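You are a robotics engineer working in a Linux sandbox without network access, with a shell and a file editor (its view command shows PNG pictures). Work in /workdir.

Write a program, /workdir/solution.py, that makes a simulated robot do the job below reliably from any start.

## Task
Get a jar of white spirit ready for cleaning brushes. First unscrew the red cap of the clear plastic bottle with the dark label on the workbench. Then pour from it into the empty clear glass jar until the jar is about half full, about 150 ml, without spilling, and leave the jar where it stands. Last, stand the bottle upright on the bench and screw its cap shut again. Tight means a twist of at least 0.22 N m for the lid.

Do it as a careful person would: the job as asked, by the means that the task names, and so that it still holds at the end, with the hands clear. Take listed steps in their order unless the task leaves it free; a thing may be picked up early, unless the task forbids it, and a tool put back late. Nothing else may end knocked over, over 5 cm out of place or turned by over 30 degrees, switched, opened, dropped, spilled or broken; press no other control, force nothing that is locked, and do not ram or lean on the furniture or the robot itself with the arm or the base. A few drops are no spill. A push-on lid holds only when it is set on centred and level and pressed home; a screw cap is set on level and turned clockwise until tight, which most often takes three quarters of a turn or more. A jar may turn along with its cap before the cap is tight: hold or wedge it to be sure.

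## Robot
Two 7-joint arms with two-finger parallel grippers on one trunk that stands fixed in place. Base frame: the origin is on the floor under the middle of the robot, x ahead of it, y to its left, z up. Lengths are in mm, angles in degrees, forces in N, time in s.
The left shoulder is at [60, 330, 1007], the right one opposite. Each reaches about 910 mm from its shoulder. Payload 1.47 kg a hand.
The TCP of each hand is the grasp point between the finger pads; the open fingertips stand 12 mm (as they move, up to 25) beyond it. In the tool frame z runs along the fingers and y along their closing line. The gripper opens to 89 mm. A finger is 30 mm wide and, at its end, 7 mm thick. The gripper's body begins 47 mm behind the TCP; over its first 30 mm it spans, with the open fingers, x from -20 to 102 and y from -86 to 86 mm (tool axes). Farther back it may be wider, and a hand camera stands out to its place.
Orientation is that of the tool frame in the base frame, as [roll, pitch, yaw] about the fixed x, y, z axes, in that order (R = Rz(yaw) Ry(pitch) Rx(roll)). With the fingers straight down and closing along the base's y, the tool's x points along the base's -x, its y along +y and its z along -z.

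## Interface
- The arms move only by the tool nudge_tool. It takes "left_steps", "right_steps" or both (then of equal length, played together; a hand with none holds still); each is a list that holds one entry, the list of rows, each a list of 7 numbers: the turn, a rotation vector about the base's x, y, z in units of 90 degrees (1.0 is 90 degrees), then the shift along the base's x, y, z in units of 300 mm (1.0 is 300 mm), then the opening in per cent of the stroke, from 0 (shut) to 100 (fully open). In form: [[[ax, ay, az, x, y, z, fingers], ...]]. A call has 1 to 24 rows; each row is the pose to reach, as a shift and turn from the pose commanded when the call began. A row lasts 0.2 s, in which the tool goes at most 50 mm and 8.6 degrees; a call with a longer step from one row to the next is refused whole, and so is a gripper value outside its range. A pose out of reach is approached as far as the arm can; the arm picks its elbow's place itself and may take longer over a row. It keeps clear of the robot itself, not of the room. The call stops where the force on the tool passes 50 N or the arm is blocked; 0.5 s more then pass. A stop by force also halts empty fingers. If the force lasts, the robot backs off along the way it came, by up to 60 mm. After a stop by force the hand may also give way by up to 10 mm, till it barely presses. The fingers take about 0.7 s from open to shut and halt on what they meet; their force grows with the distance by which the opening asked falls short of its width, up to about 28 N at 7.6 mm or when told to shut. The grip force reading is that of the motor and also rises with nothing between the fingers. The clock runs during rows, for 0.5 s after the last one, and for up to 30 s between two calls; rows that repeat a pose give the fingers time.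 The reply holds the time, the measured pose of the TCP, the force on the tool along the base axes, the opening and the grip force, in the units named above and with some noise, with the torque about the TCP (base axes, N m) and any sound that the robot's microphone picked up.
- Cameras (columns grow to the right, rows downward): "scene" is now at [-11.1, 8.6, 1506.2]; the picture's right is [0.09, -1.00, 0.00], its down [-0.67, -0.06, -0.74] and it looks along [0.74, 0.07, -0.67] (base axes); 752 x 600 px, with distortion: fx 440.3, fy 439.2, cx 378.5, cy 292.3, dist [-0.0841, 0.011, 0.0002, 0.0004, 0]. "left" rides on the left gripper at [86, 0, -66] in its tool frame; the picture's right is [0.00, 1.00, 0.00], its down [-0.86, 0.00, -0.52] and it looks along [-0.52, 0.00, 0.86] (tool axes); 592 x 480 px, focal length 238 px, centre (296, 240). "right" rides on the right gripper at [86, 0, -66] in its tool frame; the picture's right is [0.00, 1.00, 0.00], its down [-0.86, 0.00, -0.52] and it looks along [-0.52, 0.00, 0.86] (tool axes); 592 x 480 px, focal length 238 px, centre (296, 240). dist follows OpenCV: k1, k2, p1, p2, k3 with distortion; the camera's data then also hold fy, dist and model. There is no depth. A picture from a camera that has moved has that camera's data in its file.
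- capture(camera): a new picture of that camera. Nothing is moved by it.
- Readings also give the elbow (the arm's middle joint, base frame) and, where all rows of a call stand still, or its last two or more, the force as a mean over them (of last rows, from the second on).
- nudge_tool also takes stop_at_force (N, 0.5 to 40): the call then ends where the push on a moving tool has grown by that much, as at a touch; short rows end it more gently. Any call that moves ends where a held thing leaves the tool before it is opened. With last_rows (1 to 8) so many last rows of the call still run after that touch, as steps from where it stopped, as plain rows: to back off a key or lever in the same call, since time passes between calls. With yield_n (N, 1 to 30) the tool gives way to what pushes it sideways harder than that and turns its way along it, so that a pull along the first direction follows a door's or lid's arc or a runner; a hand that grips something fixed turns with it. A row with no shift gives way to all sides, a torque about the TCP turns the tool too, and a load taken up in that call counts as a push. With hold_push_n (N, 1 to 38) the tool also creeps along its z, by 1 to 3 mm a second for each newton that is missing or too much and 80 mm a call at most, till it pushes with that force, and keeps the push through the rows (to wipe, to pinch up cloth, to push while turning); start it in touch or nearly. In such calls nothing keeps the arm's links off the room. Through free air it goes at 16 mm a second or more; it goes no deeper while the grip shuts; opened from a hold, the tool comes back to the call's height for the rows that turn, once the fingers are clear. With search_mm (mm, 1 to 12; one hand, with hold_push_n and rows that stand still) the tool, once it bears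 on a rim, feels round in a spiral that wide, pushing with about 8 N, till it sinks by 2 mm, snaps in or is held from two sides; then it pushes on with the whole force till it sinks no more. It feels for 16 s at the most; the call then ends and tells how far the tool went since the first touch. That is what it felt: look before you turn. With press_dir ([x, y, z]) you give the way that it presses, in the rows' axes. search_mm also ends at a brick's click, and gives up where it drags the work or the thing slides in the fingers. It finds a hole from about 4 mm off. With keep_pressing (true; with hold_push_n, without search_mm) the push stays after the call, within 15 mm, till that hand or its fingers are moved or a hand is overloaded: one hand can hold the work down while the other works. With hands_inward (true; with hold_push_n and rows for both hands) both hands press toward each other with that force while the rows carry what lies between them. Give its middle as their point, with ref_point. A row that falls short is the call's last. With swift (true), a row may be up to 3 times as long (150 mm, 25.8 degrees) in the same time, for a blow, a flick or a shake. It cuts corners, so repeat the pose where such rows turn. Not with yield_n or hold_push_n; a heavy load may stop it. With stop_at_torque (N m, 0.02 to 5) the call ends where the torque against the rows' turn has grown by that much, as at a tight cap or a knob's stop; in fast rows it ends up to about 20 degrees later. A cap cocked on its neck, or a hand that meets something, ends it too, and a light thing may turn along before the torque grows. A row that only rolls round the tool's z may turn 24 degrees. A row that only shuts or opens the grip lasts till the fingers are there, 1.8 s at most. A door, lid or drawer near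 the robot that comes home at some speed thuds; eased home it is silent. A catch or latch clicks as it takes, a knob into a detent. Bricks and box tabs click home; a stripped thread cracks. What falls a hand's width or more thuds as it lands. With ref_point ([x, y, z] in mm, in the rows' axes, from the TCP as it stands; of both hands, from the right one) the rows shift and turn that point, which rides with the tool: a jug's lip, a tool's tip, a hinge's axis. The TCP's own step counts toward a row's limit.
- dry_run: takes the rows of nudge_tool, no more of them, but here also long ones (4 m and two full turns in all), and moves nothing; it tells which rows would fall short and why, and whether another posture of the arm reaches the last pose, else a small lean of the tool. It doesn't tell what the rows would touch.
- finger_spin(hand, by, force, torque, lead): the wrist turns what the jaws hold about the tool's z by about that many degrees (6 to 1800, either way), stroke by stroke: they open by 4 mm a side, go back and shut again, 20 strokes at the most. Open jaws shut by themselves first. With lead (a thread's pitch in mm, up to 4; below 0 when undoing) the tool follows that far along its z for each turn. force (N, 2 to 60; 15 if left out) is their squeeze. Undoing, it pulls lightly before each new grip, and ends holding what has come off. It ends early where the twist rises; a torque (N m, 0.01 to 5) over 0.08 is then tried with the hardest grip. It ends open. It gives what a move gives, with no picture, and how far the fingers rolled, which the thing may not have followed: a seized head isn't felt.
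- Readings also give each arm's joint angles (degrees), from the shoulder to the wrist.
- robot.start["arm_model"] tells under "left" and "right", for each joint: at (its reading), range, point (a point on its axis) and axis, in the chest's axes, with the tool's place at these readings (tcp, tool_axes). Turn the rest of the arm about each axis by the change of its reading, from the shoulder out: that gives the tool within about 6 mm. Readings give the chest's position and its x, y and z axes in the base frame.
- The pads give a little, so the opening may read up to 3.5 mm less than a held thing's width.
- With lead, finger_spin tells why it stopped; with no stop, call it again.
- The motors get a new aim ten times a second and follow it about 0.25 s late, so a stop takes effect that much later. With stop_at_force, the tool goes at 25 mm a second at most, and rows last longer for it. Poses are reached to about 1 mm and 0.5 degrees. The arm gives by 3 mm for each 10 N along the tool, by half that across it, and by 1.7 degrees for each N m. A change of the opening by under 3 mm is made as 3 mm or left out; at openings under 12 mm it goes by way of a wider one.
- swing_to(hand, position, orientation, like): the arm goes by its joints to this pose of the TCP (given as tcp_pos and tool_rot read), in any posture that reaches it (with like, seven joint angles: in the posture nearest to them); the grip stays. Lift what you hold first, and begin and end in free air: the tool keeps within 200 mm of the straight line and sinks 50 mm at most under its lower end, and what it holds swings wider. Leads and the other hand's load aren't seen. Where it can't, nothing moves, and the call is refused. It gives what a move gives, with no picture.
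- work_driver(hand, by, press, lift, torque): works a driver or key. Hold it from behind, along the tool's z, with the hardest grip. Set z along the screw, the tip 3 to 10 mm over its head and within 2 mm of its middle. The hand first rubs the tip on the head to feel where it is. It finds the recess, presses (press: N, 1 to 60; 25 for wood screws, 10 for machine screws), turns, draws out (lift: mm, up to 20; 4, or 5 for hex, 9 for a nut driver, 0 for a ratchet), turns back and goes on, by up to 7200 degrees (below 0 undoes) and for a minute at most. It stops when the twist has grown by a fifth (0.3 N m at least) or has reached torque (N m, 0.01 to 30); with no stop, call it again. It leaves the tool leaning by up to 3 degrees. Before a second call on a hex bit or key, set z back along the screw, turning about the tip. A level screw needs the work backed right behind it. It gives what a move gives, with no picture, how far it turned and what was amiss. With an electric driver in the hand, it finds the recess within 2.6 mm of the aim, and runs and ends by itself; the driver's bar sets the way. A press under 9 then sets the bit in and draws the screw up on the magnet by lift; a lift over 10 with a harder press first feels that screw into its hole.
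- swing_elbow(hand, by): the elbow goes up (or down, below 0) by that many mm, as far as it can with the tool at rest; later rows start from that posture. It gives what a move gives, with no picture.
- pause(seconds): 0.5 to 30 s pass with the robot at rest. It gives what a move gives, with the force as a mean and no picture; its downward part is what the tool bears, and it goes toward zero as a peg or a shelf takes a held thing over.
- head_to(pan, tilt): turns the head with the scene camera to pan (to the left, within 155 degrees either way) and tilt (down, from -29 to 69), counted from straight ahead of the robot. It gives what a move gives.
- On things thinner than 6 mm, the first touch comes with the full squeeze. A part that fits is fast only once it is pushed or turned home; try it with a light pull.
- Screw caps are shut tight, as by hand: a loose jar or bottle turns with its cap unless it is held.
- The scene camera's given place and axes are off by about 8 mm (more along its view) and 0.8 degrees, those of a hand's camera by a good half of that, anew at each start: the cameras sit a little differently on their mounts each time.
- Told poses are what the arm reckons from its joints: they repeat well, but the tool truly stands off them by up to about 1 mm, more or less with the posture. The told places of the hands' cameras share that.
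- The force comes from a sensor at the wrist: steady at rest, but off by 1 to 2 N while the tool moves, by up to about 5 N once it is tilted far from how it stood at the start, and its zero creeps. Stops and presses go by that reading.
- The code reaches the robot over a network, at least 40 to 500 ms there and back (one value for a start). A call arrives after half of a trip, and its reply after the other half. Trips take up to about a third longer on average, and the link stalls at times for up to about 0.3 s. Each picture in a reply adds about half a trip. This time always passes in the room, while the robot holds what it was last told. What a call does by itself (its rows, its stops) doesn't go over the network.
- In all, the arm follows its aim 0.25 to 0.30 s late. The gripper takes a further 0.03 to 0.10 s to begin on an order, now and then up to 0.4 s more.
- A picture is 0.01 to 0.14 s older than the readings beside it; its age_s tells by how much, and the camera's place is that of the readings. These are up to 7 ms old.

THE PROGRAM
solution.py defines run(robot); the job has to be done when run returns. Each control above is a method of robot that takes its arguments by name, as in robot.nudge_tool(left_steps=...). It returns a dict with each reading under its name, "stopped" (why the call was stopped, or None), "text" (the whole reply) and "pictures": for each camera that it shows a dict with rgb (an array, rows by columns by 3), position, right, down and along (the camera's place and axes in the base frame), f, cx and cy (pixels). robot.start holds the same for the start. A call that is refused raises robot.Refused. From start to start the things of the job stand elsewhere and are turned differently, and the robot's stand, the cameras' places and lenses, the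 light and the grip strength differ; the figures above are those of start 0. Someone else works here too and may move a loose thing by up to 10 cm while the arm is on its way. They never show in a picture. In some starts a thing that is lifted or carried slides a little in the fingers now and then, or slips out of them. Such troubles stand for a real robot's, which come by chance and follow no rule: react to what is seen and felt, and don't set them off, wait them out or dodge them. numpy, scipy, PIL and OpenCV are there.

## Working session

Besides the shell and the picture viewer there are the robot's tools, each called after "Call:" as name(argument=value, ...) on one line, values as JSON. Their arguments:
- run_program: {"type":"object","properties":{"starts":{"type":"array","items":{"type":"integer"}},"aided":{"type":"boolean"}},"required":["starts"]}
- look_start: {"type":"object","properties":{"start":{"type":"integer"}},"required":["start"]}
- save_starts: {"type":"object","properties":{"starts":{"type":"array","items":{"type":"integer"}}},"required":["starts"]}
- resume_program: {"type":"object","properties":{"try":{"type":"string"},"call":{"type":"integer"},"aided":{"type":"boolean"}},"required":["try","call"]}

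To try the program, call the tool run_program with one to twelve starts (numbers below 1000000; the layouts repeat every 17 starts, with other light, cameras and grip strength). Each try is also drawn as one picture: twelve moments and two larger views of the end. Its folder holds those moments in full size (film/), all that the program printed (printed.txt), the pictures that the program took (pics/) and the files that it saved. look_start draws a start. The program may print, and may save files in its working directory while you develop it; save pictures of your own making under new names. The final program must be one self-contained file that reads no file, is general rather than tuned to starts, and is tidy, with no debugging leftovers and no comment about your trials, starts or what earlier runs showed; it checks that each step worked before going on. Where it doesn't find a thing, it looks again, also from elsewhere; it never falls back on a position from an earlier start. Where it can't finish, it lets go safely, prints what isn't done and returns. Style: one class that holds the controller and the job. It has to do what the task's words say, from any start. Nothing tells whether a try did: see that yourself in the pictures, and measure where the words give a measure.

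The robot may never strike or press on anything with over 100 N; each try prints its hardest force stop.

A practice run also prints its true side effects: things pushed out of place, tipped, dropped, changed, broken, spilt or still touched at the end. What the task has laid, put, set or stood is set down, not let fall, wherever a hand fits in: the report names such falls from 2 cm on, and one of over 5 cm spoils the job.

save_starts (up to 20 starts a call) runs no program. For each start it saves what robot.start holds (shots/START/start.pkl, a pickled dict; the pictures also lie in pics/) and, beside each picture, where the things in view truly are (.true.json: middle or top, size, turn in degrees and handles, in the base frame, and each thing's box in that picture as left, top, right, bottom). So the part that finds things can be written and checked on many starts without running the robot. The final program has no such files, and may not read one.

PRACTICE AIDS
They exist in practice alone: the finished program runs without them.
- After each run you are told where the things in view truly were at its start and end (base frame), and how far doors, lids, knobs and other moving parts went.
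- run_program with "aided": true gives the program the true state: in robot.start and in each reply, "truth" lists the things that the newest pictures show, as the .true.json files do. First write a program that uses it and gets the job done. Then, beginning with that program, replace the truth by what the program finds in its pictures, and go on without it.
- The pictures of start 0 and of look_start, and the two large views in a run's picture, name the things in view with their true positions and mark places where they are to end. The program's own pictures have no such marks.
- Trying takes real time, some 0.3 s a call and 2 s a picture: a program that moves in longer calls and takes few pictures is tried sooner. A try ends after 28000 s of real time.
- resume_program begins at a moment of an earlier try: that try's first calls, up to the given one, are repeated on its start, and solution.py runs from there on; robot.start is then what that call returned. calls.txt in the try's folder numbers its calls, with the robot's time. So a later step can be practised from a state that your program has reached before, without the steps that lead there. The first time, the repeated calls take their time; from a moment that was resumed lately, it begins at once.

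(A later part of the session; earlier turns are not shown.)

```bash
cd /workdir && cat dev/p_see.py
```

```text
    # ------------------------------------------------------------------ cameras

    def view_of(self, camera, picture):
        """A picture with its camera's place and axes, corrected for the way it sits on its mount."""
        axes = np.array([picture["right"], picture["down"], picture["along"]], float)
        shift, twist = self.mounts.get(camera, (np.zeros(3), np.eye(3)))
        return dict(picture, camera=camera, position=picture["position"] + shift @ axes, axes=twist @ axes)

    def look(self, camera):
        return self.view_of(camera, self.call("capture", camera=camera)["pictures"][camera])

    @staticmethod
    def project(view, points):
        local = (points - view["position"]) @ view["axes"].T
        flat = local[..., :2] / np.maximum(local[..., 2:], 1.0)
        if view.get("dist") is not None:
            square = np.minimum((flat ** 2).sum(-1, keepdims=True), 3.0)
            flat = flat * (1 + view["dist"][0] * square + view["dist"][1] * square ** 2)
        return flat * [view["f"], view.get("fy", view["f"])] + [view["cx"] - 0.5, view["cy"] - 0.5]

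    def sample(self, view, image, points):
        """The image's values at a two-dimensional array of points; zero outside the picture."""
        pixels = self.project(view, points).astype(np.float32)
        return cv2.remap(image, pixels[..., 0], pixels[..., 1], cv2.INTER_LINEAR)

    def calibrate(self, hand, picture):
        """Find how a hand's camera sits on its mount from the outline of the open fingers."""
        told = self.view_of(None, picture)
        tcp, tool = self.pose(hand)
        points, ahead = [], []
        for side in (1, -1):
            for first, last, count in FINGER_EDGES:
                piece = np.linspace(first, last, count) * [1, side, 1]
                points.append(piece)
                ahead.append(piece + 0.01 * side * (piece[-1] - piece[0]))
        points, ahead = (tcp + np.vstack(p) @ tool.T for p in (points, ahead))
        along = self.project(told, ahead) - self.project(told, points)
        outward = along[:, ::-1] * [-1, 1] / np.linalg.norm(along, axis=1, keepdims=True)
        red = cv2.GaussianBlur(picture["rgb"][..., 0].astype(np.float32), (0, 0), 0.7)

        def value(pixels):
            return map_coordinates(red, [pixels[..., 1], pixels[..., 0]], order=1, mode="nearest")

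        def outline(mount):
            twist = Rotation.from_rotvec(mount[3:], degrees=True).as_matrix()
            return self.project(dict(told, axes=twist @ told["axes"]), points - mount[:3] @ told["axes"])

        steps = np.arange(-18, 18.1, 1.5)
        shifts = np.stack(np.meshgrid(steps, steps, steps), -1).reshape(-1, 3)
        pixels = self.project(told, points - (shifts @ told["axes"])[:, None])
        outer, inner = value(pixels + 2.5 * outward), value(pixels - 2.5 * outward)
        mount = np.r_[shifts[((outer - inner) / (outer + inner + 20)).mean(1).argmax()], 0, 0, 0]
        offsets = np.arange(-4, 4.01, 0.25)
        for _ in range(2):
            pixels = outline(mount)
            profile = value(pixels[:, None] + offsets[:, None] * outward[:, None])
            slope = np.maximum(np.gradient(profile, axis=1), 0) ** 2 + 1e-6
            edge = pixels + (slope @ offsets / slope.sum(1))[:, None] * outward
            clear = profile[:, -1] > 1.5 * profile[:, 0] + 25
            fit = least_squares(lambda m: np.r_[((outline(m) - edge) * outward).sum(1)[clear], 2 * m[3:]],
                                mount, loss="soft_l1", f_scale=0.5)
            mount = fit.x
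        if clear.mean() > 0.7 and np.median(np.abs(fit.fun)) < 0.6:
            self.mounts[hand] = mount[:3], Rotation.from_rotvec(mount[3:], degrees=True).as_matrix()

    # ------------------------------------------------------------------ finding the bottle

    @staticmethod
    def redness(view):
        """How strongly red each pixel is, whatever white glare lies on it; zero away from pure reds."""
        red, green, blue = cv2.split(cv2.GaussianBlur(view["rgb"].astype(np.float32), (0, 0), 0.6))
        strength = red - green - 0.5 * np.abs(green - blue)
        pure = (strength > 0.17 * red + 10) & (green - blue < 0.42 * (red - green))
        return np.maximum(strength, 0) * cv2.dilate(pure.astype(np.uint8), np.ones((5, 5), np.uint8))

    @staticmethod
    def woodiness(view):
        red, green, blue = cv2.split(cv2.medianBlur(view["rgb"], 3).astype(np.float32))
        wood = (red > 70) & (green > 0.6 * red) & (green < 1.05 * red) & (blue < 0.55 * red)
        return wood.astype(np.float32)

    @staticmethod
    def extents(pixels):
        """How far a set of pixels reaches in each of 16 directions."""
        return (pixels @ circle(16)[:, :2].T).max(0)

    def red_patches(self, view, thinnest=0.0):
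        """The extents of all red patches, each with its edge where the red has faded by half.

        Slivers under so many pixels high, such as show through the bottle's neck, are left out.
        """
        red, around = self.redness(view), np.ones((5, 5), np.uint8)
        mask = (red > np.maximum(0.5 * cv2.dilate(red, around), 10)).astype(np.uint8)
        if thinnest:
            mask = cv2.morphologyEx(mask, cv2.MORPH_OPEN, np.ones((int(thinnest) | 1, 3), np.uint8))
        count, labels = cv2.connectedComponents(cv2.dilate(mask, around))
        pixels, labels = np.argwhere(mask)[:, ::-1], labels[mask > 0]
        patches = (pixels[labels == label] for label in range(1, count))
        return [self.extents(patch) + 0.9 for patch in patches if len(patch) >= 40]

    def fit_outline(self, sightings, outline, guess, slack, axes=None):
        """Place a round red thing so that it fits the patches in (view, extents) sightings.

        The guess of its foot may be off by slack along each of the axes, the first of which is the
        thing's own; without them it stands upright. Gives the foot and the misfit.
        """
        axes = facing(0, 0) if axes is None else axes
        shape = np.vstack([height * UP + radius * heading(np.linspace(-half, half, 33) - 90)
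                           for height, radius, half in outline]) @ np.roll(axes, -1, axis=1).T
        compass = circle(16)[:, :2]

        def misfits(x):
            parts = []
            for (view, patch), (bloat, *aim) in zip(sightings, x[3:].reshape(-1, 3)):
                loose = (5.0 if view["camera"] == "scene" else 1.5) * (len(sightings) > 1)
                pixels = np.clip(self.project(view, guess + axes @ x[:3] + shape), -0.9, view["rgb"].shape[1::-1])
                parts.append(self.extents(pixels) + 0.5 * bloat + loose * compass @ aim - patch)
            return np.concatenate(parts)

        x = np.zeros(3 + 3 * len(sightings))
        for loss in ("linear", "soft_l1"):
            x = least_squares(lambda x: np.r_[misfits(x), x[:3] / slack, x[3:]], x, loss=loss, f_scale=0.7).x
        size = np.mean([patch[0] + patch[8] for _, patch in sightings])
        return guess + axes @ x[:3], np.sqrt(np.mean(misfits(x) ** 2)) / (0.5 + 0.015 * size)

    def spot_red(self, view, outline, guess, slack, axes=None):
        """The foot of a round red thing within twice the slack of a guess, and its sighting; or two Nones."""
        best, least, limits = (None, None), np.inf, [0.0]
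        if axes is not None:
            distance = np.linalg.norm(guess + outline[0][0] * axes[:, 0] - view["position"])
            limits = np.array([0.6, 0.85, 1.1]) * min((outline[-1][0] - outline[0][0]) * view["f"] / distance, 13)
        for patch in (patch for thinnest in limits for patch in self.red_patches(view, thinnest)):
            foot, misfit = self.fit_outline([(view, patch)], outline, guess, np.array(slack), axes)
            stray = np.linalg.norm(foot - guess) / max(slack)
            if misfit < 1.5 and stray < 2 and misfit + 0.4 * stray < least:
                best, least = (foot, (view, patch)), misfit + 0.4 * stray
        return best

    def spot_neck(self, view):
        """The standing open bottle's foot, from the thin red ring that its neck shows from above, or None."""
        grid = self.level_grid(self.bottle, 8, 8, 0.25, RING_OUTLINE[0][0]).reshape(-1, 1, 3)
        red = np.minimum(self.redness(view) / 40, 1)
        inside, on, outside = (self.sample(view, red, grid + radius * circle(48)) for radius in (11, 16, 21))
        scores = np.maximum(on - np.maximum(inside, outside), 0).mean(1)
        if scores.max() < 0.17:
            return None
        middle = np.average(grid[:, 0], axis=0, weights=np.maximum(scores - 0.85 * scores.max(), 0))
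        return np.r_[middle[:2], self.bottle[2]]

    def shows_label(self, view, foot):
        """Whether something other than bare bench stands where the bottle's label would be."""
        nearer = np.array([0, 17, 34])[:, None, None] * heading(bearing(view["position"] - foot))
        points = foot + nearer + np.linspace(50, 120, 15)[:, None] * UP
        return self.sample(view, self.woodiness(view), points).mean(1).min() < 0.4

    def search_bottle(self, views):
        """The foot of a capped bottle that at least two of the views agree on, or None."""
        found = []
        for view in views:
            for patch in self.red_patches(view):
                ray = np.r_[((patch[0] - patch[8]) / 2 - view["cx"]) / view["f"],
                            ((patch[4] - patch[12]) / 2 - view["cy"]) / view["f"], 1] @ view["axes"]
                cap = view["position"] + ray * view["f"] * CAP_WIDTH / (patch[:8] + patch[8:]).min()
                foot, misfit = self.fit_outline([(view, patch)], CAPPED_OUTLINE, cap - 232 * UP, 300)
                if misfit < 1.5 and span(foot) < 1200:
                    found.append((view, patch, foot, misfit))
        best, best_score = None, 1.0
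        for _, _, foot, _ in found:
            near = {id(v): (v, p) for v, p, f, _ in sorted(found, key=lambda s: -s[3])
                    if np.linalg.norm(f - foot) < 0.2 * np.linalg.norm(f - v["position"])}
            foot, misfit = self.fit_outline(list(near.values()), CAPPED_OUTLINE, foot, 300)
            labels = sum(self.shows_label(view, foot) for view, _ in near.values())
            if misfit < 1.5 and labels - misfit / 2 > best_score:
                best, best_score = foot, labels - misfit / 2
        return best

    # ------------------------------------------------------------------ finding the jar and the bench

    def level_grid(self, middle, half_x, half_y, step, height):
        x, y = np.meshgrid(np.arange(-half_x, half_x + 0.1, step), np.arange(-half_y, half_y + 0.1, step))
        return np.stack([x + middle[0], y + middle[1], np.full_like(x, self.bench + height)], -1)

    def rim_scores(self, view, grid):
        """How clearly a thin dark ring of the rim's size shows on bare bench round each grid point."""
        step = grid[0, 1, 0] - grid[0, 0, 0]
        grey = view["rgb"][..., :2].mean(-1, dtype=np.float32)
        light = cv2.GaussianBlur(np.log(self.sample(view, grey, grid) + 10), (0, 0), 1.5 / step)
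        wood = self.sample(view, self.woodiness(view), grid)

        def at(image, offset):
            shift = np.array([[1, 0, -offset[0] / step], [0, 1, -offset[1] / step]])
            return cv2.warpAffine(image, shift, image.shape[::-1])

        lines = []
        for way in circle(24):
            inner, outer = (RIM_RADIUS - 7) * way, (RIM_RADIUS + 7) * way
            dip = np.minimum(at(light, inner), at(light, outer)) - at(light, RIM_RADIUS * way)
            lines.append(np.tanh(np.maximum(dip, 0) / 0.15) * at(wood, inner) * at(wood, outer))
        return np.mean(lines, axis=0)

    def spot_jar(self, view, near, reach):
        """The jar's foot within reach of a point and how clearly it shows, from one view."""
        grid = self.level_grid(near, reach + 42, reach + 42, 1.0, RIM_HEIGHT)
        scores = cv2.GaussianBlur(self.rim_scores(view, grid), (0, 0), 1.0)[42:-42, 42:-42]
        return grid[42:-42, 42:-42].reshape(-1, 3)[scores.argmax()] - RIM_HEIGHT * UP, scores.max()

    def track_jar(self, view, slack):
        """Where this view shows the jar, or None. Follows the jar if it has moved by more than slack."""
        for reach, least in ((130, 0.33), (14, 0.18)):
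            foot, score = self.spot_jar(view, self.jar, reach)
            if score > least:
                if span(foot - self.jar) > slack:
                    self.jar = foot
                return foot
        return None

    def aim_scene_camera(self, view, reach):
        """Turn the head's camera on its mount so that it sees the jar where a hand's camera does."""
        foot, score = self.spot_jar(view, self.jar, reach)
        if score > 0.3:
            seen, true = (view["axes"] @ (p + RIM_HEIGHT * UP - view["position"]) for p in (foot, self.jar))
            twist = Rotation.align_vectors([seen], [true])[0].as_matrix()
            self.mounts["scene"] = np.zeros(3), twist @ self.mounts.get("scene", (0, np.eye(3)))[1]
        return score > 0.3

    def check_jar(self, slack=12):
        """A view by the head's camera, aimed first if the jar was hidden so far, and what track_jar makes of it."""
        view = self.look("scene")
        if not self.scene_aimed:
            self.scene_aimed = self.aim_scene_camera(view, 45)
            view = self.view_of("scene", view)
        return view, self.track_jar(view, slack)

    def search_jar(self, views):
        """The jar's foot anywhere within the arms' reach, or None."""
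        grid = self.level_grid((720, 0), 380, 760, 2.0, RIM_HEIGHT)
        votes = np.zeros(grid.shape[:2], np.float32)
        for view in views:
            width = 45 if view["camera"] == "scene" else 11
            votes += cv2.dilate(np.maximum(self.rim_scores(view, grid) - 0.1, 0), np.ones((width, width), np.uint8))
        near = grid.reshape(-1, 3)[cv2.blur(votes, (9, 9)).argmax()]
        foot, score = max((self.spot_jar(view, near, 25) for view in views if view["camera"] != "scene"),
                          key=lambda spot: spot[1])
        return foot if score > 0.33 else None

    def shows_wall(self, view, foot):
        """Whether the white arms leave this view of the jar's near wall free, with some room to spare."""
        arc = (JAR_RADIUS + 10) * heading(bearing(view["position"] - foot) + np.arange(-60, 61, 10))
        white = (view["rgb"][..., 2] > 0.7 * view["rgb"][..., 0]).astype(np.float32)
        return self.sample(view, white, foot + arc + np.arange(0, 70, 8)[:, None, None] * UP).mean() < 0.03

    def near_side(self, view, foot, radius, heights):
        """The logarithm of the brightness along arcs on the jar's near side, one row for each height."""
        light = np.log(cv2.GaussianBlur(view["rgb"][..., 0].astype(np.float32), (0, 0), 0.6) + 10)
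        arc = radius * heading(bearing(view["position"] - foot) + np.arange(-40, 41, 5))
        return self.sample(view, light, foot + arc + heights[:, None, None] * UP)

    def settle_foot(self, view, foot):
        """Set the jar's foot right by the uppermost line that its neck shows in a flat view."""
        heights = RIM_HEIGHT + np.arange(-5, 13, 0.5)
        below, on, above = (self.near_side(view, foot, RIM_RADIUS, heights + gap) for gap in (-2, 0, 2))
        dark = np.clip((below + above) / 2 - on, -0.1, 0.1).mean(1)
        lines = heights[dark > max(0.4 * dark.max(), 0.015)]
        return foot + (lines[lines > lines[-1] - 2.6].mean() - UPPER_RIM_HEIGHT) * UP if len(lines) else foot

    def seen_amount(self, view, foot, expected):
        """The millilitres in the jar, from the dark near edge of the liquid's surface, or None.

        The farther an edge lies from the expected amount, the clearer it has to be.
        """
        levels = np.arange(JAR_FLOOR + 3, 82, 0.5)
        amounts = (levels - JAR_FLOOR) * np.pi * JAR_INNER_RADIUS ** 2 / 1000
        below, above = (self.near_side(view, foot, JAR_INNER_RADIUS, levels + gap) for gap in (-2, 2))
        contrast = np.clip(below - above, -0.1, 0.12).mean(1)
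        scores = contrast - 0.0005 * np.maximum(np.abs(amounts - expected) - 15, 0)
        best = scores.argmax()
        if scores[best] < 0.04:
            return None
        edge = np.maximum(contrast - 0.6 * contrast[best], 0) * (np.abs(levels - levels[best]) < 4)
        return np.average(amounts, weights=edge)

    def map_bench(self, views):
        """Work out how far each point lies from the bench's edge and from other things on it."""
        grid = self.level_grid((700, -50), 350, 550, 5.0, 0)
        wood = np.max([cv2.blur(self.sample(view, self.woodiness(view), grid), (5, 5)) for view in views], axis=0)
        bare = (wood > 0.5) | (span(grid - self.bottle) < 45) | (span(grid - self.jar) < 45)
        room = 5.0 * cv2.distanceTransform(np.pad(bare, 1).astype(np.uint8), cv2.DIST_L2, 5)[1:-1, 1:-1]
        self.spots, self.room = grid[::2, ::2].reshape(-1, 3), room[::2, ::2].ravel()
```

```bash
cd /workdir && cat dev/p_job.py | head -c 29000
```

```text
    # ------------------------------------------------------------------ getting hold of the bottle

    def lookouts(self):
        """Views by the right hand's and the head's cameras: from where they are, then from further places."""
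        yield [self.look("right"), self.look("scene")]
        for pose, (pan, tilt) in LOOKOUTS:
            self.swing("right", *pose)
            self.call("head_to", pan=pan, tilt=tilt)
            yield [self.look("right"), self.look("scene")]

    def survey(self, views):
        """Find the bottle, the jar and the bare bench, looking from more places while one is missing."""
        for more in self.lookouts():
            views = views + more
            bottle = self.search_bottle(views)
            if bottle is not None:
                self.bottle, self.bench = bottle, bottle[2]
                self.jar = self.search_jar(views)
                if self.jar is not None:
                    if "scene" not in self.mounts:
                        self.aim_scene_camera(next(view for view in views if view["camera"] == "scene"), 70)
                    return self.map_bench(views)
        raise RuntimeError("the bottle and the jar were not both found")

    def look_around(self):
        """Set the cameras right, bring the arms into their working postures and survey the bench."""
        pictures = self.state["pictures"]
        for hand in HANDS:
            self.calibrate(hand, pictures[hand])
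        views = [self.view_of(camera, picture) for camera, picture in pictures.items()]
        for hand in HANDS:
            position, tool = self.aims[hand]
            self.move(hand, (np.array([position[0], READY[hand][0][1], 1230]), tool))
        for hand in HANDS:
            self.swing(hand, *READY[hand])
            if hand not in self.mounts:
                self.calibrate(hand, self.call("capture", camera=hand)["pictures"][hand])
        self.survey(views)

    def check_bottle(self, hand, height_slack=0.3):
        """Look for the capped bottle near where it stood. Gives the sighting and how far it has moved."""
        view = self.look(hand)
        self.track_jar(view, 25)
        foot, sighting = self.spot_red(view, CAPPED_OUTLINE, self.bottle, (height_slack, 100, 100))
        if foot is None:
            raise RuntimeError("the bottle is not where it was")
        moved, self.bottle, self.bench = span(foot - self.bottle), foot, foot[2]
        return sighting, moved

    def workroom(self, feet):
        """For places of the bottle: the margin by which both hands can work there, and the left's azimuth."""
        left, right = (span(feet - self.shoulders[hand]) for hand in HANDS)
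        beside_jar = self.jar + 250 * heading(bearing(self.jar - self.shoulders["left"]) + 100)
        pouring_room = passing_distance(self.jar, beside_jar, feet) - 170
        reach = np.min([left - 690, 838 - left, right - 400, 622 - right, pouring_room], axis=0)
        swerves = np.array([0, -6, 6, -12, 12])
        azimuths = bearing(feet - self.shoulders["left"])[:, None] + swerves
        lane = passing_distance(feet[:, None], feet[:, None] - 420 * heading(azimuths), self.jar) - 150
        best = (np.minimum(lane, 25) - 0.1 * np.abs(swerves)).argmax(1)
        each = np.arange(len(feet))
        return np.minimum(reach, lane[each, best]), azimuths[each, best]

    def choose_station(self):
        """The nearest bare place where both hands can work on the bottle."""
        margins = np.minimum(self.workroom(self.spots)[0], self.room - 50)
        if margins.max() < 0:
            raise RuntimeError("there is no free place on the bench that both hands reach")
        best = (span(self.spots - self.bottle) - 100 * np.minimum(margins, 22)).argmin()
        return np.r_[self.spots[best, :2], self.bench]

    def way_round_jar(self, hand, reach, station):
        """A point by which the bottle can be carried low over bare bench to the station."""
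        corners = self.spots[(self.room > 50) & (span(self.spots - self.shoulders[hand]) < reach)]
        gaps = np.minimum(*(passing_distance(end, corners, self.jar) for end in (self.bottle, station)))
        lengths = span(corners - self.bottle) + span(corners - station) + 0.05 * span(corners - station)
        wanted = min(BOTTLE_RADIUS + JAR_RADIUS + 45, span(self.bottle - self.jar) - 1)
        return np.r_[corners[(lengths + 100 * np.maximum(wanted - gaps, 0)).argmin(), :2], self.bench]

    def fetch_bottle(self):
        """Carry the bottle by its cap, just over the bench, to where both hands can work on it."""
        hand = "right" if span(self.bottle - self.shoulders["right"]) < 885 else "left"
        reach = max(span(self.bottle - self.shoulders[hand]) + 15, 700 if hand == "right" else 850)
        pitch = np.interp(reach, (700, 850, 900), (55, 35, 20))

        def at(foot, back=0.0, lift=0.0):
            tool = facing(bearing(foot - self.shoulders[hand]), pitch)
            return foot + (CAP_GRIP + lift) * UP - back * tool[:, 2], tool

        self.openings[hand] = 100.0
        self.travel(hand, at(self.bottle, back=130), 290)
        if self.check_bottle(hand, 8)[1] > 25:
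            return
        self.move(hand, at(self.bottle, back=55))
        if self.check_bottle(hand, 3)[1] > 12:
            return self.move(hand, self.shifted(hand, 70 * UP))
        self.move(hand, at(self.bottle), speed=100)
        self.take_hold(hand, CAP_WIDTH, "cap")
        self.track_jar(self.look("scene"), 25)
        station = self.choose_station()
        corner = self.way_round_jar(hand, reach, station)
        self.carried[hand], unloaded = CAP_GRIP, self.state[f"{hand}_contact_force"][2]
        self.move(hand, at(self.bottle, lift=18), speed=60)
        if self.state[f"{hand}_contact_force"][2] > unloaded - 1.5:
            raise RuntimeError("the bottle has not come off the bench")
        self.move(hand, at(corner, lift=18), at(station, lift=18), speed=130, turning=20)
        self.set_down(hand)
        self.bottle = station
        self.grip(hand, 100.0)
        self.move(hand, at(station, back=50, lift=50))
        if hand == "left":
            self.swing(hand, *READY[hand])

    def over(self, foot, height, pitch=90):
        """The right hand's pose straight above its grip on the cap, for a bottle with that foot."""
        return foot + (CAP_GRIP + height) * UP, facing(bearing(foot - self.shoulders["right"]), pitch)

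    def hover(self, foot, pitch=90):
        """Bring the right hand over a place, higher than the bottle and with its wrist unwound."""
        position, tool = self.over(foot, 55, pitch)
        if position[2] > self.aims["right"][0][2] + 5:
            self.move("right", self.shifted("right", (position[2] - self.aims["right"][0][2]) * UP), speed=100)
        if abs(self.state["right_joint angles"][6] - POSTURES["right"][6]) > 60:
            self.roll_wrist("right", POSTURES["right"][6])
        self.move("right", (position, tool), speed=150)

    def step_aside(self):
        """Have the right hand wait over bare bench, clear of the bottle, of its way to the jar and of the left arm."""
        ends = self.shoulders["left"], self.jar
        clear = np.minimum(*(passing_distance(self.bottle, end, self.spots) for end in ends))
        reach = span(self.spots - self.shoulders["right"])
        crowding = np.maximum(180 - clear, 0) + np.maximum(np.abs(reach - 510) - 105, 0) + np.maximum(45 - self.room, 0)
        best = (span(self.spots - self.bottle) - 2 * np.minimum(self.room, 130) + 100 * crowding).argmin()
        spot, pitch = np.r_[self.spots[best, :2], self.bench], self.lean("right")
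        if np.linalg.norm(self.over(spot, 55)[0] - self.aims["right"][0]) > 25:
            self.hover(spot, pitch)

    def at_body(self, back=0.0, lift=0.0):
        """The left hand's level pose that has the bottle's foot at its place, however it sits in the fingers."""
        tool, foot = facing(self.azimuth, 0), self.mouth - BOTTLE_HEIGHT * bottle_axis(self.mouth)
        return self.bottle + lift * UP - back * tool[:, 2] - tool @ foot, tool

    def sight_jar(self):
        """Take a close look at the jar with the right camera, and aim the head's camera by it if it keeps still."""
        for _ in range(3):
            before, clearness = self.spot_jar(self.look("scene"), self.jar, 35)
            line = self.jar - self.shoulders["right"]
            position = self.jar + 300 * UP - max(220, span(line) - 735) * heading(bearing(line))
            self.travel("right", (position, facing(bearing(line), 45)), 300)
            seen = self.track_jar(self.look("right"), 0) is not None
            self.travel("right", self.over(self.bottle, 70), 300)
            if not seen:
                raise RuntimeError("the jar is not where it was")
            view = self.look("scene")
            still = span(self.spot_jar(view, self.jar, 35)[0] - before) < 4
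            self.scene_aimed = still and self.aim_scene_camera(view, 35)
            if self.scene_aimed or clearness < 0.3:
                return

    def choose_grip(self, view):
        """Raise the left hand's grip as far as its camera needs to see the ring on the bottle's neck."""
        position, tool = self.pose("left")
        height, _, depth = (view["position"] - position) @ tool
        in_sight = height - np.tan(np.radians(11)) * (depth + BODY_DEPTH + RING_OUTLINE[0][1])
        grip = max(BODY_GRIP, RING_HEIGHT - in_sight)
        self.mouth = self.fresh_mouth = np.array([BOTTLE_HEIGHT - grip, 0, -BODY_DEPTH])

    def grip_body(self):
        """Take the capped bottle's body with the left hand, unless it turns out to stand elsewhere."""
        self.travel("right", self.over(self.bottle, 70), 310)
        if self.check_bottle("right", 3)[1] > 30:
            return
        self.sight_jar()
        from_above, moved = self.check_bottle("right", 3)
        margins, azimuths = self.workroom(self.bottle[None])
        if moved > 30 or margins[0] < 0:
            return
        self.azimuth = azimuths[0]
        self.move("left", self.at_body(back=150, lift=130), self.at_body(back=110))
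        from_beside, moved = self.check_bottle("left", 5)
        if moved < 15:
            self.bottle = self.fit_outline([from_above, from_beside], CAPPED_OUTLINE, self.bottle, 50)[0]
            self.bench = self.jar[2] = self.bottle[2]
            self.choose_grip(from_beside[0])
            self.move("left", self.at_body(back=55), speed=150)
            if self.check_bottle("right")[1] < 8:
                self.move("left", self.at_body(), speed=90)
                self.empty_force = self.load()
                return self.take_hold("left", 2 * BOTTLE_RADIUS, "bottle")
        self.withdraw("left")

    def take_bottle(self):
        """Get the bottle into the left hand at a place where the right hand reaches its cap from above."""
        for _ in range(8):
            try:
                if self.workroom(self.bottle[None])[0][0] < 0:
                    self.fetch_bottle()
                else:
                    self.grip_body()
            except RuntimeError as trouble:
                print(f"Looking again, as {trouble}.")
                for hand in HANDS[::-1]:
                    self.withdraw(hand)
                self.survey([])
            if self.holds("left", 2 * BOTTLE_RADIUS):
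                return
        raise RuntimeError("the bottle could not be taken")

    def wait_aside(self, hand):
        self.travel(hand, (np.array(READY[hand][0], float), facing(*READY[hand][1:])), 310)

    def withdraw(self, hand):
        """Set down what the hand carries, let go, back out and return to the waiting pose."""
        if self.carried[hand] and self.state[f"{hand}_grip_width"] > 20:
            if self.carried[hand] == BODY_GRIP and self.tilt > 5:
                raise RuntimeError("the bottle would fall over if it were let go")
            if self.carried[hand] == LOOSE_GRIP:
                self.step_aside()
            self.set_down(hand)
        self.carried[hand] = None
        self.grip(hand, max(self.openings[hand], 100.0 if hand == "left" else CAP_OPENING))
        position, tool = self.aims[hand]
        if position[2] < self.bench + 275:
            self.move(hand, (position - 75 * tool[:, 2], tool), speed=150)
        if hand == "right":
            self.roll_wrist(hand, POSTURES[hand][6])
        self.openings[hand] = 100.0
        try:
            self.wait_aside(hand)
        except RuntimeError:
            self.swing(hand, *READY[hand])

    # ------------------------------------------------------------------ the cap

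    def cap_offset(self, view, otherwise):
        """Where the held cap is seen to sit in the right tool's frame, or else the given place."""
        position, tool = self.pose("right")
        axes = tool[:, ::-1] * [-1, 1, 1]
        foot, _ = self.spot_red(view, CAP_OUTLINE, position - CAP_GRIP * axes[:, 0], (12, 1, 8), axes)
        return otherwise if foot is None else (foot + CAP_GRIP * axes[:, 0] - position) @ tool

    def sight_neck(self):
        """With the cap held over the neck, see both in one picture. Gives the cap's place in the right tool's frame."""
        view = self.look("right")
        neck = self.spot_neck(view)
        if neck is not None:
            self.bottle = neck
        return self.cap_offset(view, self.cap_in_hand)

    def grip_cap(self):
        """Come down on the closed cap and shut the right hand's fingers on it."""
        self.openings["right"] = CAP_OPENING
        position, tool = self.over(self.bottle, 35)
        self.move("right", (position, tool))
        foot, _ = self.spot_red(self.look("right"), CAPPED_OUTLINE, self.bottle, (0.3, 15, 15))
        if foot is None:
            raise RuntimeError("the cap is not seen on the bottle")
        self.move("right", *((foot + (CAP_GRIP + lift) * UP, tool) for lift in (25, 0)), speed=80)
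        self.take_hold("right", CAP_WIDTH, "cap")

    def spin_cap(self, by, **options):
        reply = self.call("finger_spin", hand="right", by=by, lead=float(np.sign(by) * THREAD_LEAD), **options)
        self.aims["right"] = self.pose("right")
        self.openings["right"] = CAP_OPENING if self.state["right_finger_force"] < 5 else 0.0
        return reply

    def cap_height(self):
        """Look at the neck past the open fingers. Gives how far the cap stands over its closed place, or None."""
        self.grip("right", CAP_OPENING)
        self.hover(self.bottle)
        foot, _ = self.spot_red(self.look("right"), CAPPED_OUTLINE, self.bottle, (15, 3, 3))
        return None if foot is None or foot[2] < self.bottle[2] - 6 else foot[2] - self.bottle[2]

    def unscrew(self, loose=False):
        """Turn the cap off its thread, unless it is loose, and lift it. Gives the hand's place as it came free."""
        for _ in range(3):
            if loose or "come off" in (self.spin_cap(-720, force=40)["stopped"] or ""):
                seated, tool = self.aims["right"]
                self.carried["right"] = LOOSE_GRIP
                if not self.move("right", (seated + 12 * UP, tool), speed=25, stop_at_force=8):
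                    self.move("right", (seated + 45 * UP, tool), speed=100)
                    return seated
                self.carried["right"], loose = None, False
                self.move("right", (seated, tool), speed=25)
        raise RuntimeError("the cap does not come off")

    def round_cap(self):
        """Bring the open fingers down round the cap that rests on the neck."""
        self.move("right", (self.bottle + self.cap_way[0] - 3 * UP, self.aims["right"][1]), speed=60)

    def retake_cap(self):
        """Take the cap off the neck again, whether it lies loose on it or has caught the thread."""
        self.round_cap()
        self.take_hold("right", CAP_WIDTH, "cap")
        self.unscrew(loose=True)

    def uncap(self):
        """Unscrew the cap and lift it, noting the way back onto the neck."""
        self.grip_cap()
        seated = self.unscrew()
        self.find_neck()
        self.cap_in_hand = self.sight_neck()
        self.cap_way = seated - self.bottle, self.aims["right"][1], self.state["right_joint angles"][6]
        for _ in range(4):
            if self.holds("right", CAP_WIDTH) or self.cap_height() is None:
                return
            self.retake_cap()
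        raise RuntimeError("the cap keeps slipping back onto the neck")

    def cap_is_down(self, seated, in_hand):
        """Whether the held cap has sunk onto the neck, and has not merely been pushed up into the fingers."""
        if not self.holds("right", CAP_WIDTH):
            raise RuntimeError("the cap has slipped")
        position, tool = self.aims["right"]
        pushed = tool @ (self.cap_offset(self.look("right"), in_hand) - in_hand)
        return position[2] + max(pushed[2], 0) < seated[2] + 3

    def lower_cap(self, seated, tool, in_hand=None):
        """Set the held cap on the neck and let go, feeling for the way in if it lands on the lip. Tells if it sits."""
        above = seated * [1, 1, 0] + max(seated[2] + 22, self.bench + BOTTLE_HEIGHT + 30) * UP
        self.move("right", (above + 10 * UP, tool), (above, tool), speed=80)
        if in_hand is None:
            in_hand = self.cap_offset(self.look("right"), np.zeros(3))
        self.move("right", (seated - 6 * UP, tool), speed=10, stop_at_force=3)
        searches = [4, 8]
        while not self.cap_is_down(seated, in_hand):
            if not searches:
                self.move("right", self.shifted("right", 10 * UP), (above + 10 * UP, tool), speed=60)
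                return False
            self.move("right", wait=0.6, hold_push_n=8, search_mm=searches.pop(0), press_dir=[0, 0, -1])
        self.carried["right"] = None
        self.grip("right", CAP_OPENING)
        return True

    def seat_cap(self):
        """Put the cap back on the neck the way it came off."""
        offset, first_tool, wrist = self.cap_way
        self.hover(self.bottle)
        self.roll_wrist("right", np.clip(wrist, -150, 150))
        if not self.holds("right", CAP_WIDTH):
            raise RuntimeError("the cap has slipped")
        tool, in_hand = self.aims["right"][1], self.sight_neck()
        slid = tool @ in_hand - first_tool @ self.cap_in_hand
        if not self.lower_cap(self.bottle + offset - slid, tool, in_hand):
            raise RuntimeError("the cap does not go onto the neck")

    def screw_cap(self):
        """Turn the seated cap tight. If it doesn't go all the way down its thread, take it off again."""
        self.round_cap()
        rolled = 0.0
        for _ in range(2):
            reply = self.spin_cap(720, force=30, torque=TIGHT_TORQUE)
            rolled += reply["fingers rolled"]
            if reply["stopped"]:
                break
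        height = self.cap_height()
        if "torque asked for" in (reply["stopped"] or "") and rolled > 180 and height is not None and height < 6:
            return
        self.retake_cap()
        raise RuntimeError("the cap has not screwed home")

    def close_bottle(self):
        """Stand the bottle, get the cap onto its neck from wherever it is, and screw it tight."""
        if self.holds("right", CAP_WIDTH):
            self.stand_bottle()
            self.seat_cap()
        elif self.carried["left"] or self.cap_height() is None:
            self.regain_cap()
        self.screw_cap()

    # ------------------------------------------------------------------ a cap that has slipped

    def at_loose_cap(self, foot, back=0.0):
        """The right hand's pose for the cap on the bench: slanted if it lies far, else with its back to a near jar."""
        line = foot - self.shoulders["right"]
        if span(line) > 630:
            tool = facing(bearing(line), 50)
        else:
            tool = facing(bearing(foot - self.jar if span(foot - self.jar) < 160 else line), 90)
        return foot + LOOSE_GRIP * UP - back * tool[:, 2], tool

    def find_cap(self):
        """The place of the cap on the bench, looking from more places while it is not seen."""
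        for views in self.lookouts():
            for view in views:
                foot, _ = self.spot_red(view, LOOSE_OUTLINE, self.bottle, (1, 250, 250))
                if foot is not None and span(self.spots[self.room > 0] - foot).min() < 15:
                    return foot
        raise RuntimeError("the cap is not seen on the bench")

    def grip_loose_cap(self):
        self.take_hold("right", CAP_WIDTH, "cap")
        self.carried["right"] = LOOSE_GRIP

    def pick_cap(self):
        """Close in on the cap on the bench, looking again on the way, and grip it."""
        foot = self.find_cap()
        self.openings["right"] = CAP_OPENING
        position, tool = self.at_loose_cap(foot, back=150)
        self.travel("right", (position, tool), 200)
        for back in (60, 0):
            foot, _ = self.spot_red(self.look("right"), LOOSE_OUTLINE, foot, (2, 55, 55))
            if foot is None:
                raise RuntimeError("the cap is not where it was")
            if self.move("right", (foot + LOOSE_GRIP * UP - back * tool[:, 2], tool), stop_at_force=6):
                raise RuntimeError("something is in the way to the cap")
        self.grip_loose_cap()

    def turn_cap_over(self):
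        """Rest the upturned cap on the bottle's mouth, take it again from the side and roll it over onto the neck."""
        if not self.move("right", self.shifted("right", -30 * UP), speed=12, stop_at_force=3):
            raise RuntimeError("the bottle's mouth was not felt under the cap")
        self.carried["right"] = None
        self.grip("right", CAP_OPENING)
        azimuth, grip = self.azimuth + 105, self.bottle + (BOTTLE_HEIGHT + 6) * UP
        aside = grip + 70 * UP - 130 * heading(azimuth)
        first, halfway, last = (facing(azimuth, 20 - roll / 4.5) @ turn(UP, 180 - roll) for roll in (0, 90, 180))
        self.move("right", self.shifted("right", 60 * UP), (aside + 40 * UP, halfway), (aside, first))
        self.move("right", (grip - 60 * first[:, 2], first), (grip, first), speed=80)
        self.grip_loose_cap()
        self.move("right", (grip + 25 * UP, first), (aside, first), (aside, halfway), (aside, last), speed=100)
        if not self.lower_cap(self.bottle + self.cap_way[0] - 5 * UP, last):
            raise RuntimeError("the cap does not go onto the neck either way up")
        self.move("right", self.shifted("right", 60 * UP), (aside + 40 * UP, halfway), speed=100)

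    def fetch_cap(self):
        """With the bottle held out of the way, pick the cap off the bench; then try it on the neck either way up."""
        if not self.carried["left"]:
            self.stand_bottle()
            self.lift_bottle()
        self.right_bottle()
        self.wait_aside("left")
        self.withdraw("right")
        self.pick_cap()
        self.step_aside()
        if not self.holds("right", CAP_WIDTH):
            raise RuntimeError("the cap has slipped again")
        self.stand_bottle()
        self.hover(self.bottle, self.lean("right"))
        if not self.lower_cap(self.bottle + self.cap_way[0] + 5 * UP, self.aims["right"][1]):
            self.turn_cap_over()

    def regain_cap(self):
        """Get the cap from the bench onto the neck, and the open right hand above it."""
        if not self.attempt("fetching the cap", self.fetch_cap) or self.cap_height() is None:
            self.withdraw("right")
            raise RuntimeError("the cap is not on the neck")

    # ------------------------------------------------------------------ pouring

    @staticmethod
    def spilling_tilt(amount):
        """The tilt at which so many millilitres just reach the bottle's lip."""
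        tilts, heights = np.arange(30.0, 100.0), np.arange(2.5, BOTTLE_HEIGHT)
        radii = np.interp(heights, *BOTTLE_INSIDE.T)
        surface = BOTTLE_INSIDE[-1, 1] - (BOTTLE_HEIGHT - heights) / np.tan(np.radians(tilts))[:, None]
        chord = np.clip(surface / radii, -1, 1)
        held = (radii ** 2 * (np.arccos(chord) - chord * np.sqrt(1 - chord ** 2))).sum(1) / 1000
        return np.interp(amount, held[::-1], tilts[::-1])

    def find_mouth(self):
        """See how the open bottle has slid and turned about its grip in the left hand. Tells whether it was seen."""
        view, (position, tool) = self.look("left"), self.pose("left")
        for _ in range(2):
            axes = turn(tool[:, 1], -np.degrees(np.arcsin(bottle_axis(self.mouth)[2]))) @ tool
            guess = position + tool @ self.mouth - BOTTLE_HEIGHT * axes[:, 0]
            foot, _ = self.spot_red(view, RING_OUTLINE, guess, (25, 3, 20), axes)
            ring = None if foot is None else (foot + RING_HEIGHT * axes[:, 0] - position) @ tool
            if ring is None or not -36 < ring[2] < 30:
                return False
            self.mouth = ring + (BOTTLE_HEIGHT - RING_HEIGHT) * bottle_axis(ring)
        return True

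    def sits_well(self, slack=np.inf):
        """Whether the bottle is seen to have slid less than slack, and neither to its shoulder nor the fingertips."""
        return self.find_mouth() and self.mouth[0] > max(self.fresh_mouth[0] - slack, 90) and self.mouth[2] < 10

    def find_neck(self, reach=10):
        """Take the standing open bottle's place from the ring on its neck. Tells whether it was seen."""
        foot, _ = self.spot_red(self.look("left"), RING_OUTLINE, self.bottle, (3, reach, reach), self.pose("left")[1])
        if foot is not None:
            self.bottle = foot
        return foot is not None

    @property
    def tilt(self):
        return self.lean("left")

    def pour_pose(self, tilt):
        """The left hand's pose with the bottle rolled to its right by tilt and the lip on its way to the jar."""
        azimuth, slant = self.pour_way
        roll, onward = turn(heading(azimuth), tilt), heading(azimuth - 90)
        tool = roll @ facing(azimuth - slant, 0)
        rise, short = (np.interp(tilt, LIP_PATH[:, 0], LIP_PATH[:, column]) for column in (1, 2))
        lip = self.jar + (JAR_HEIGHT + rise) * UP - short * onward
        return lip - tool @ self.mouth - LIP_RADIUS * roll @ onward, tool

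    def plan_pour(self):
        """Choose a way of pouring that the left arm can follow to the end."""
        line = self.jar - self.shoulders["left"]
        square = bearing(line) + np.degrees(np.arcsin(135 / span(line)))
        for swerve, slant in ((0, 22), (-15, 22), (15, 30), (0, 10), (-30, 15), (25, 35)):
            self.pour_way = square + swerve, slant
            if self.reaches("left", *map(self.pour_pose, (0, 20, 40, 60, 75, 90, 100))):
                return
        raise RuntimeError("the jar is out of the left hand's reach")

    def tilt_to(self, tilt, turning=25.0):
        tilts = np.linspace(self.tilt, tilt, 2 + int(abs(tilt - self.tilt) / (0.98 * ROW_SECONDS * turning)))[1:]
        self.move("left", *map(self.pour_pose, tilts), speed=150, turning=turning)

    def right_bottle(self):
        if not self.holds("left", 2 * BOTTLE_RADIUS):
            raise RuntimeError("the bottle has slipped out of the fingers")
        if self.tilt > 1:
            self.tilt_to(0)

    def comes_along(self, rise, slack):
        """Raise the left hand. Tells whether the bottle has risen with it, but for so much slack."""
        stopped = self.move("left", self.shifted("left", rise * UP), speed=25, stop_at_force=15)
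        return not stopped and self.sits_well(slack)

    def weigh(self):
        """Roughly the millilitres in the bottle, while it is held upright."""
        return (self.load() - self.empty_force - BOTTLE_NEWTONS) / NEWTONS_PER_ML

    def lift_bottle(self):
        """Lift the open bottle straight up, clear of the jar, and weigh it. Take it afresh if it slips on the way."""
        self.step_aside()
        for slack in range(10, 30, 2):
            self.carried["left"] = BODY_GRIP
            if self.comes_along(35, slack) and self.comes_along(JAR_HEIGHT + 5, slack):
                self.contents = self.amount + self.weigh()
                return
            print("The bottle has slid in the fingers; taking it afresh.")
            self.release_bottle()
            self.hold_bottle()
        raise RuntimeError("the bottle keeps slipping in the fingers")

    def watch_jar(self):
        """A free view of the jar, by the head's camera or else the right hand's, and the jar's foot in that view."""
        view, foot = self.check_jar()
        if foot is not None and self.shows_wall(view, foot):
            return view, foot
        self.hover(self.bottle)
        position, tool = self.aims["right"]
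        way = bearing(tool[:, 0]) - bearing(self.jar - position) + 130
        self.roll_wrist("right", (self.state["right_joint angles"][6] + way + 170) % 360 - 170)
        flat_view = self.look("right")
        flat_foot = self.track_jar(flat_view, 30)
        view, foot = self.check_jar()
        return (view, foot)
```

```bash
cd /workdir && sed -n '/def watch_jar/,$p' dev/p_job.py; cat dev/p_log.py; cat dev/ed.py; cat dev/t_end.py
```

```text
    def watch_jar(self):
        """A free view of the jar, by the head's camera or else the right hand's, and the jar's foot in that view."""
        view, foot = self.check_jar()
        if foot is not None and self.shows_wall(view, foot):
            return view, foot
        self.hover(self.bottle)
        position, tool = self.aims["right"]
        way = bearing(tool[:, 0]) - bearing(self.jar - position) + 130
        self.roll_wrist("right", (self.state["right_joint angles"][6] + way + 170) % 360 - 170)
        flat_view = self.look("right")
        flat_foot = self.track_jar(flat_view, 30)
        view, foot = self.check_jar()
        return (view, foot) if flat_foot is None else (flat_view, self.settle_foot(flat_view, flat_foot))

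    def approach_jar(self, ready):
        """Tilt the bottle up to the jar in stages. Gives a camera that sees the jar, and where it sees its foot.

        It starts again if the jar moves, and with a fresh grip if the bottle has slid far.
        """
        for _ in range(7):
            self.right_bottle()
            if not self.sits_well():
                self.stand_bottle()
                self.lift_bottle()
                continue
            planned = self.jar
            self.plan_pour()
            self.move("left", self.pour_pose(0), speed=200, turning=25)
            for tilt, turning in ((min(ready - 15, 40), 25), (ready, 15)):
                self.check_jar()
                if not self.sits_well() or span(self.jar - planned) > 30:
                    break
                self.tilt_to(tilt, turning)
            else:
                self.find_mouth()
                view, foot = self.watch_jar()
                if foot is not None and span(self.jar - planned) < 30:
                    return view["camera"], foot
        raise RuntimeError("the bottle's lip could not be brought safely over the jar")

    def fill(self, camera, foot, first):
        """Tilt on in small steps while watching the level, and back as it comes to the mark. Gives the last tilt.

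        It also tilts back if the liquid must be running and its level is not seen.
        """
        self.tilt_to(first, turning=10)
        first_load = self.load()
        amounts, gain, unseen = [self.amount] * 2, 0.0, 0
        while self.amount + 1.1 * gain < TARGET_ML and unseen < 2 and self.tilt < 108 and len(amounts) < 70:
            wanted = np.clip((TARGET_ML - self.amount) / 5, 6, 16)
            self.tilt_to(self.tilt + np.clip((2 * wanted - gain) / ML_PER_DEGREE, 0, 1))
            weighed = amounts[0] + (first_load + self.state["left_contact_force"][2]) / NEWTONS_PER_ML
            expected = max(self.amount + 0.9 * gain, weighed - WEIGHING_ERROR_ML)
            seen = self.seen_amount(self.look(camera), foot, expected)
            unseen = unseen + 1 if seen is None and expected > 25 else 0
            self.amount = seen or self.amount + 0.9 * gain
            amounts.append(self.amount)
            gain = max(amounts[-1] - amounts[-3], 0) / 2
        last = self.tilt
        self.tilt_to(last - 12)
        self.call("pause", seconds=1)
        self.amount += gain
        return last

    def measure_amount(self):
        """Right the bottle, away from the jar, and see how much the jar holds; failing that, go by the weight."""
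        self.right_bottle()
        weighed = self.contents - self.weigh()
        view, foot = self.watch_jar()
        seen = foot is not None and (self.seen_amount(view, foot, self.amount) or self.seen_amount(view, foot, weighed))
        self.amount = seen or max(self.amount, weighed)

    def pour(self):
        """Bring the bottle to the jar and pour, again if need be, until the jar is seen to hold the amount."""
        tilt = onset = self.spilling_tilt(self.contents - self.amount)
        for _ in range(3):
            if self.amount < TARGET_ML - TOLERANCE_ML:
                camera, foot = self.approach_jar(onset - 2)
                tilt = self.fill(camera, foot, tilt - 1)
                self.measure_amount()
        if abs(self.amount - TARGET_ML) > 2 * TOLERANCE_ML:
            raise RuntimeError(f"the jar holds about {self.amount:.0f} ml")

    def release_bottle(self):
        """Lower the bottle onto the bench, unless it has slipped down by itself, and let it settle."""
        if self.holds("left", 2 * BOTTLE_RADIUS):
            self.set_down("left")
        self.carried["left"], self.mouth = None, self.fresh_mouth
        self.grip("left", 100.0)

    def return_bottle(self):
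        """Right the bottle and stand it at its place, or at a new one if the jar has come too near that."""
        self.right_bottle()
        self.check_jar(25)
        if self.workroom(self.bottle[None])[0][0] < -15:
            self.bottle = self.choose_station()
            self.azimuth = self.workroom(self.bottle[None])[1][0]
        self.step_aside()
        self.move("left", self.at_body(lift=JAR_HEIGHT + 45), speed=200, turning=25)
        self.find_mouth()
        self.move("left", self.at_body(lift=40), speed=100)
        self.release_bottle()

    def hold_bottle(self):
        """Take the standing open bottle by its body again, backing off while its neck is not seen."""
        self.grip("left", 100.0)
        for step in (55, 60, 60):
            self.move("left", self.shifted("left", -step * heading(self.azimuth)), speed=120)
            if self.find_neck(60):
                self.move("left", self.at_body(back=55), speed=120)
                if self.find_neck():
                    self.move("left", self.at_body(), speed=90)
                    return self.take_hold("left", 2 * BOTTLE_RADIUS, "bottle")
        raise RuntimeError("the standing bottle's neck is not seen")

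    def stand_bottle(self):
        """Have the open bottle stand on the bench, held by the left hand, with its neck's place known."""
        if self.carried["left"]:
            self.return_bottle()
        if not self.holds("left", 2 * BOTTLE_RADIUS):
            self.hold_bottle()
        self.find_neck()

    # ------------------------------------------------------------------ the job

    def attempt(self, what, step, tries=1):
        """Carry out a step of the job, and say so if it fails. Tells whether it worked."""
        for left in reversed(range(tries)):
            try:
                step()
                return True
            except (RuntimeError, self.robot.Refused) as trouble:
                print(f"{'Trying again' if left else 'Not done'}: {what}, as {trouble}.")
        return False

    def work(self):
        poured = closed = False
        found = self.attempt("finding the things", self.look_around)
        if found and self.attempt("taking the bottle", self.take_bottle) and self.attempt("uncapping", self.uncap):
            poured = (self.attempt("lifting the bottle", self.lift_bottle)
                      and self.attempt("pouring", self.pour, tries=2))
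            closed = self.attempt("closing the bottle", self.close_bottle, tries=5)
            if self.carried["left"]:
                self.attempt("standing the bottle", self.return_bottle, tries=2)
        if found:
            for hand in HANDS[::-1]:
                self.attempt(f"clearing the {hand} hand", lambda: self.withdraw(hand), tries=2)
        print(f"The job is {'done' if poured and closed else 'not done'}. The jar holds about {self.amount:.0f} ml.")


def run(robot):
    warnings.filterwarnings("ignore", message="Gimbal lock")
    WhiteSpiritJob(robot).work()


# ---- development logging (not part of the final program)
import time as _time, pickle as _pickle
np.set_printoptions(precision=1, suppress=True, linewidth=250)
class Logged(WhiteSpiritJob):
    n = 0
    def call(self, name, **kw):
        t0 = _time.time(); before = self.state.get("time", 0); self.n += 1
        try: r = super().call(name, **kw)
        except Exception as e:
            self.n -= 1; print("REFUSED", name, e); raise
        hand = kw.get("hand") or next((h for h in HANDS if f"{h}_steps" in kw), "left" if name == "pause" else None)
        s = self.state; line = f"#{self.n} [{_time.time()-t0:.0f}s] t={s['time']} {name} {hand or kw.get('camera','')}"
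        if name == "dry_run": line += " " + r["text"][-300:].replace("\n", " | ")
        elif hand:
            line += f" p={s[hand+'_tcp_pos']} F={r.get(hand+'_mean force') or s[hand+'_contact_force']} w={s['left_grip_width']}/{s['right_grip_width']} q={np.round(s[hand+'_joint angles']).astype(int).tolist()}"
            extra = {k: v for k, v in r.items() if not k.startswith(("left_", "right_", "chest", "head", "stopped")) and k not in ("text", "pictures", "truth", "time") and "joints allow" not in k}
            if r["stopped"]: line += " STOP: " + r["stopped"].split("; the commanded")[0]
            if extra: line += f" {extra}"
        if r.get("truth") and name == "capture":
            line += " TRUE " + " ".join(f"{t['name'][-6:].strip()}={[int(v) for v in t['centre']]}/{t.get('tilt')}" for t in r["truth"] if t['name'][-3:] in ('tle', 'jar', 'lid'))
        print(line, flush=True); return r
def _trace(name, show):
    def f(self, *a, **k):
        r = getattr(WhiteSpiritJob, name)(self, *a, **k); print("   ", name, show(self, r), flush=True); return r
    setattr(Logged, name, f)
_trace("survey", lambda s, r: (s.bottle, s.jar, list(s.mounts)))
_trace("check_bottle", lambda s, r: (s.bottle, round(float(r[1]), 1)))
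_trace("grip_body", lambda s, r: (s.bottle, s.azimuth))
_trace("track_jar", lambda s, r: (r, s.jar))
_trace("aim_scene_camera", lambda s, r: bool(r))
_trace("find_neck", lambda s, r: (bool(r), s.bottle))
_trace("find_cap", lambda s, r: r)
_trace("lower_cap", lambda s, r: bool(r))
_trace("lift_bottle", lambda s, r: (round(s.contents), round(float(s.spilling_tilt(s.contents)), 1)))
_trace("find_mouth", lambda s, r: (bool(r), s.mouth))
_trace("plan_pour", lambda s, r: s.pour_way)
for _n in ("choose_station", "way_round_jar", "cap_offset"): _trace(_n, lambda s, r: r)
_trace("watch_jar", lambda s, r: (r[0]["camera"], r[1]))
_trace("measure_amount", lambda s, r: round(float(s.amount), 1))
_trace("weigh", lambda s, r: round(float(r)))
_trace("seen_amount", lambda s, r: (r if r is None else round(float(r), 1), "tilt", round(float(s.tilt), 1)))
_trace("fill", lambda s, r: (round(float(s.amount), 1), r))
_trace("cap_height", lambda s, r: r)
_trace("spot_neck", lambda s, r: r)
_trace("cap_is_down", lambda s, r: bool(r))
_trace("shows_wall", lambda s, r: bool(r))
def run(robot):
    warnings.filterwarnings("ignore", message="Gimbal lock")
    print("real start", _time.strftime("%H:%M:%S")); job = Logged(robot)
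    exec(DEV_MAIN, dict(globals(), job=job, robot=robot))
    print("real end", _time.strftime("%H:%M:%S"), " " * 1500)
def sub(path, old, new, n=1):
    s=open(path).read(); assert s.count(old)==n,(path,old,s.count(old)); open(path,'w').write(s.replace(old,new))
def between(path, a, b, new):
    s=open(path).read(); i=s.index(a); j=s.index(b,i); open(path,'w').write(s[:i]+new+s[j:])
H,M,S,J,L=('dev/p_%s.py'%n for n in 'head move see job log'.split())
"""Independent check of the level at the end of a try, in the last film frame and the pictures after the pour."""
import sys,glob,json,re,os
exec(open('dev/final.py').read())
from PIL import Image
JARS={0:(646,0),1:(725,244),2:(664,284),3:(715,193),4:(658,14),5:(547,304),6:(671,130),7:(778,324),8:(765,191),9:(596,41),10:(624,236),11:(709,26),12:(641,259),13:(746,174),14:(726,216),15:(552,-50),16:(621,-13)}
tiles=[]
for a in sys.argv[1:]:
  for r in sorted(glob.glob(f'runs/{a}_start*')):
    n=int(r.split('start')[1]); j=WhiteSpiritJob.__new__(WhiteSpiritJob); j.mounts={}; j.bench=780.
    js=sorted(glob.glob(r+'/pics/*_scene.json'))[-1]; pic=json.load(open(js))
    own=np.array(Image.open(js[:-4]+'png').convert('RGB')); H,W=own.shape[:2]
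    fr=np.array(Image.open(sorted(glob.glob(r+'/film/*'))[-1]).convert('RGB')); cols=np.where(fr.max((0,2))>0)[0]; rows=np.where(fr.max((1,2))>0)[0]
    fr=cv2.resize(fr[rows[0]:rows[-1]+1,cols[0]:cols[-1]+1],(W,H),interpolation=cv2.INTER_CUBIC)
    out=[]
    for im in (own,fr):
        v=j.view_of('scene',dict(pic,rgb=im)); foot,sc=j.spot_jar(v,np.r_[JARS[n%17],780.],35)
        am=j.seen_amount(v,foot,150) if sc>.2 else None; out.append(am and round(float(am)))
    said=re.findall(r'about (\d+) ml',open(r+'/printed.txt').read())
    print(r,'measured (own scene picture, last frame)',out,'said',said)
    c=j.project(v,foot+55*UP).astype(int); t=cv2.resize(fr[c[1]-36:c[1]+36,c[0]-28:c[0]+28],None,fx=4,fy=4,interpolation=cv2.INTER_CUBIC)
    cv2.putText(t,f'{n}: {out}',(4,18),0,.55,(255,255,255),2); tiles.append(t)
while len(tiles)%6: tiles.append(tiles[0]*0)
Image.fromarray(np.vstack([np.hstack(tiles[k:k+6]) for k in range(0,len(tiles),6)])).save('/tmp/a.png')
```

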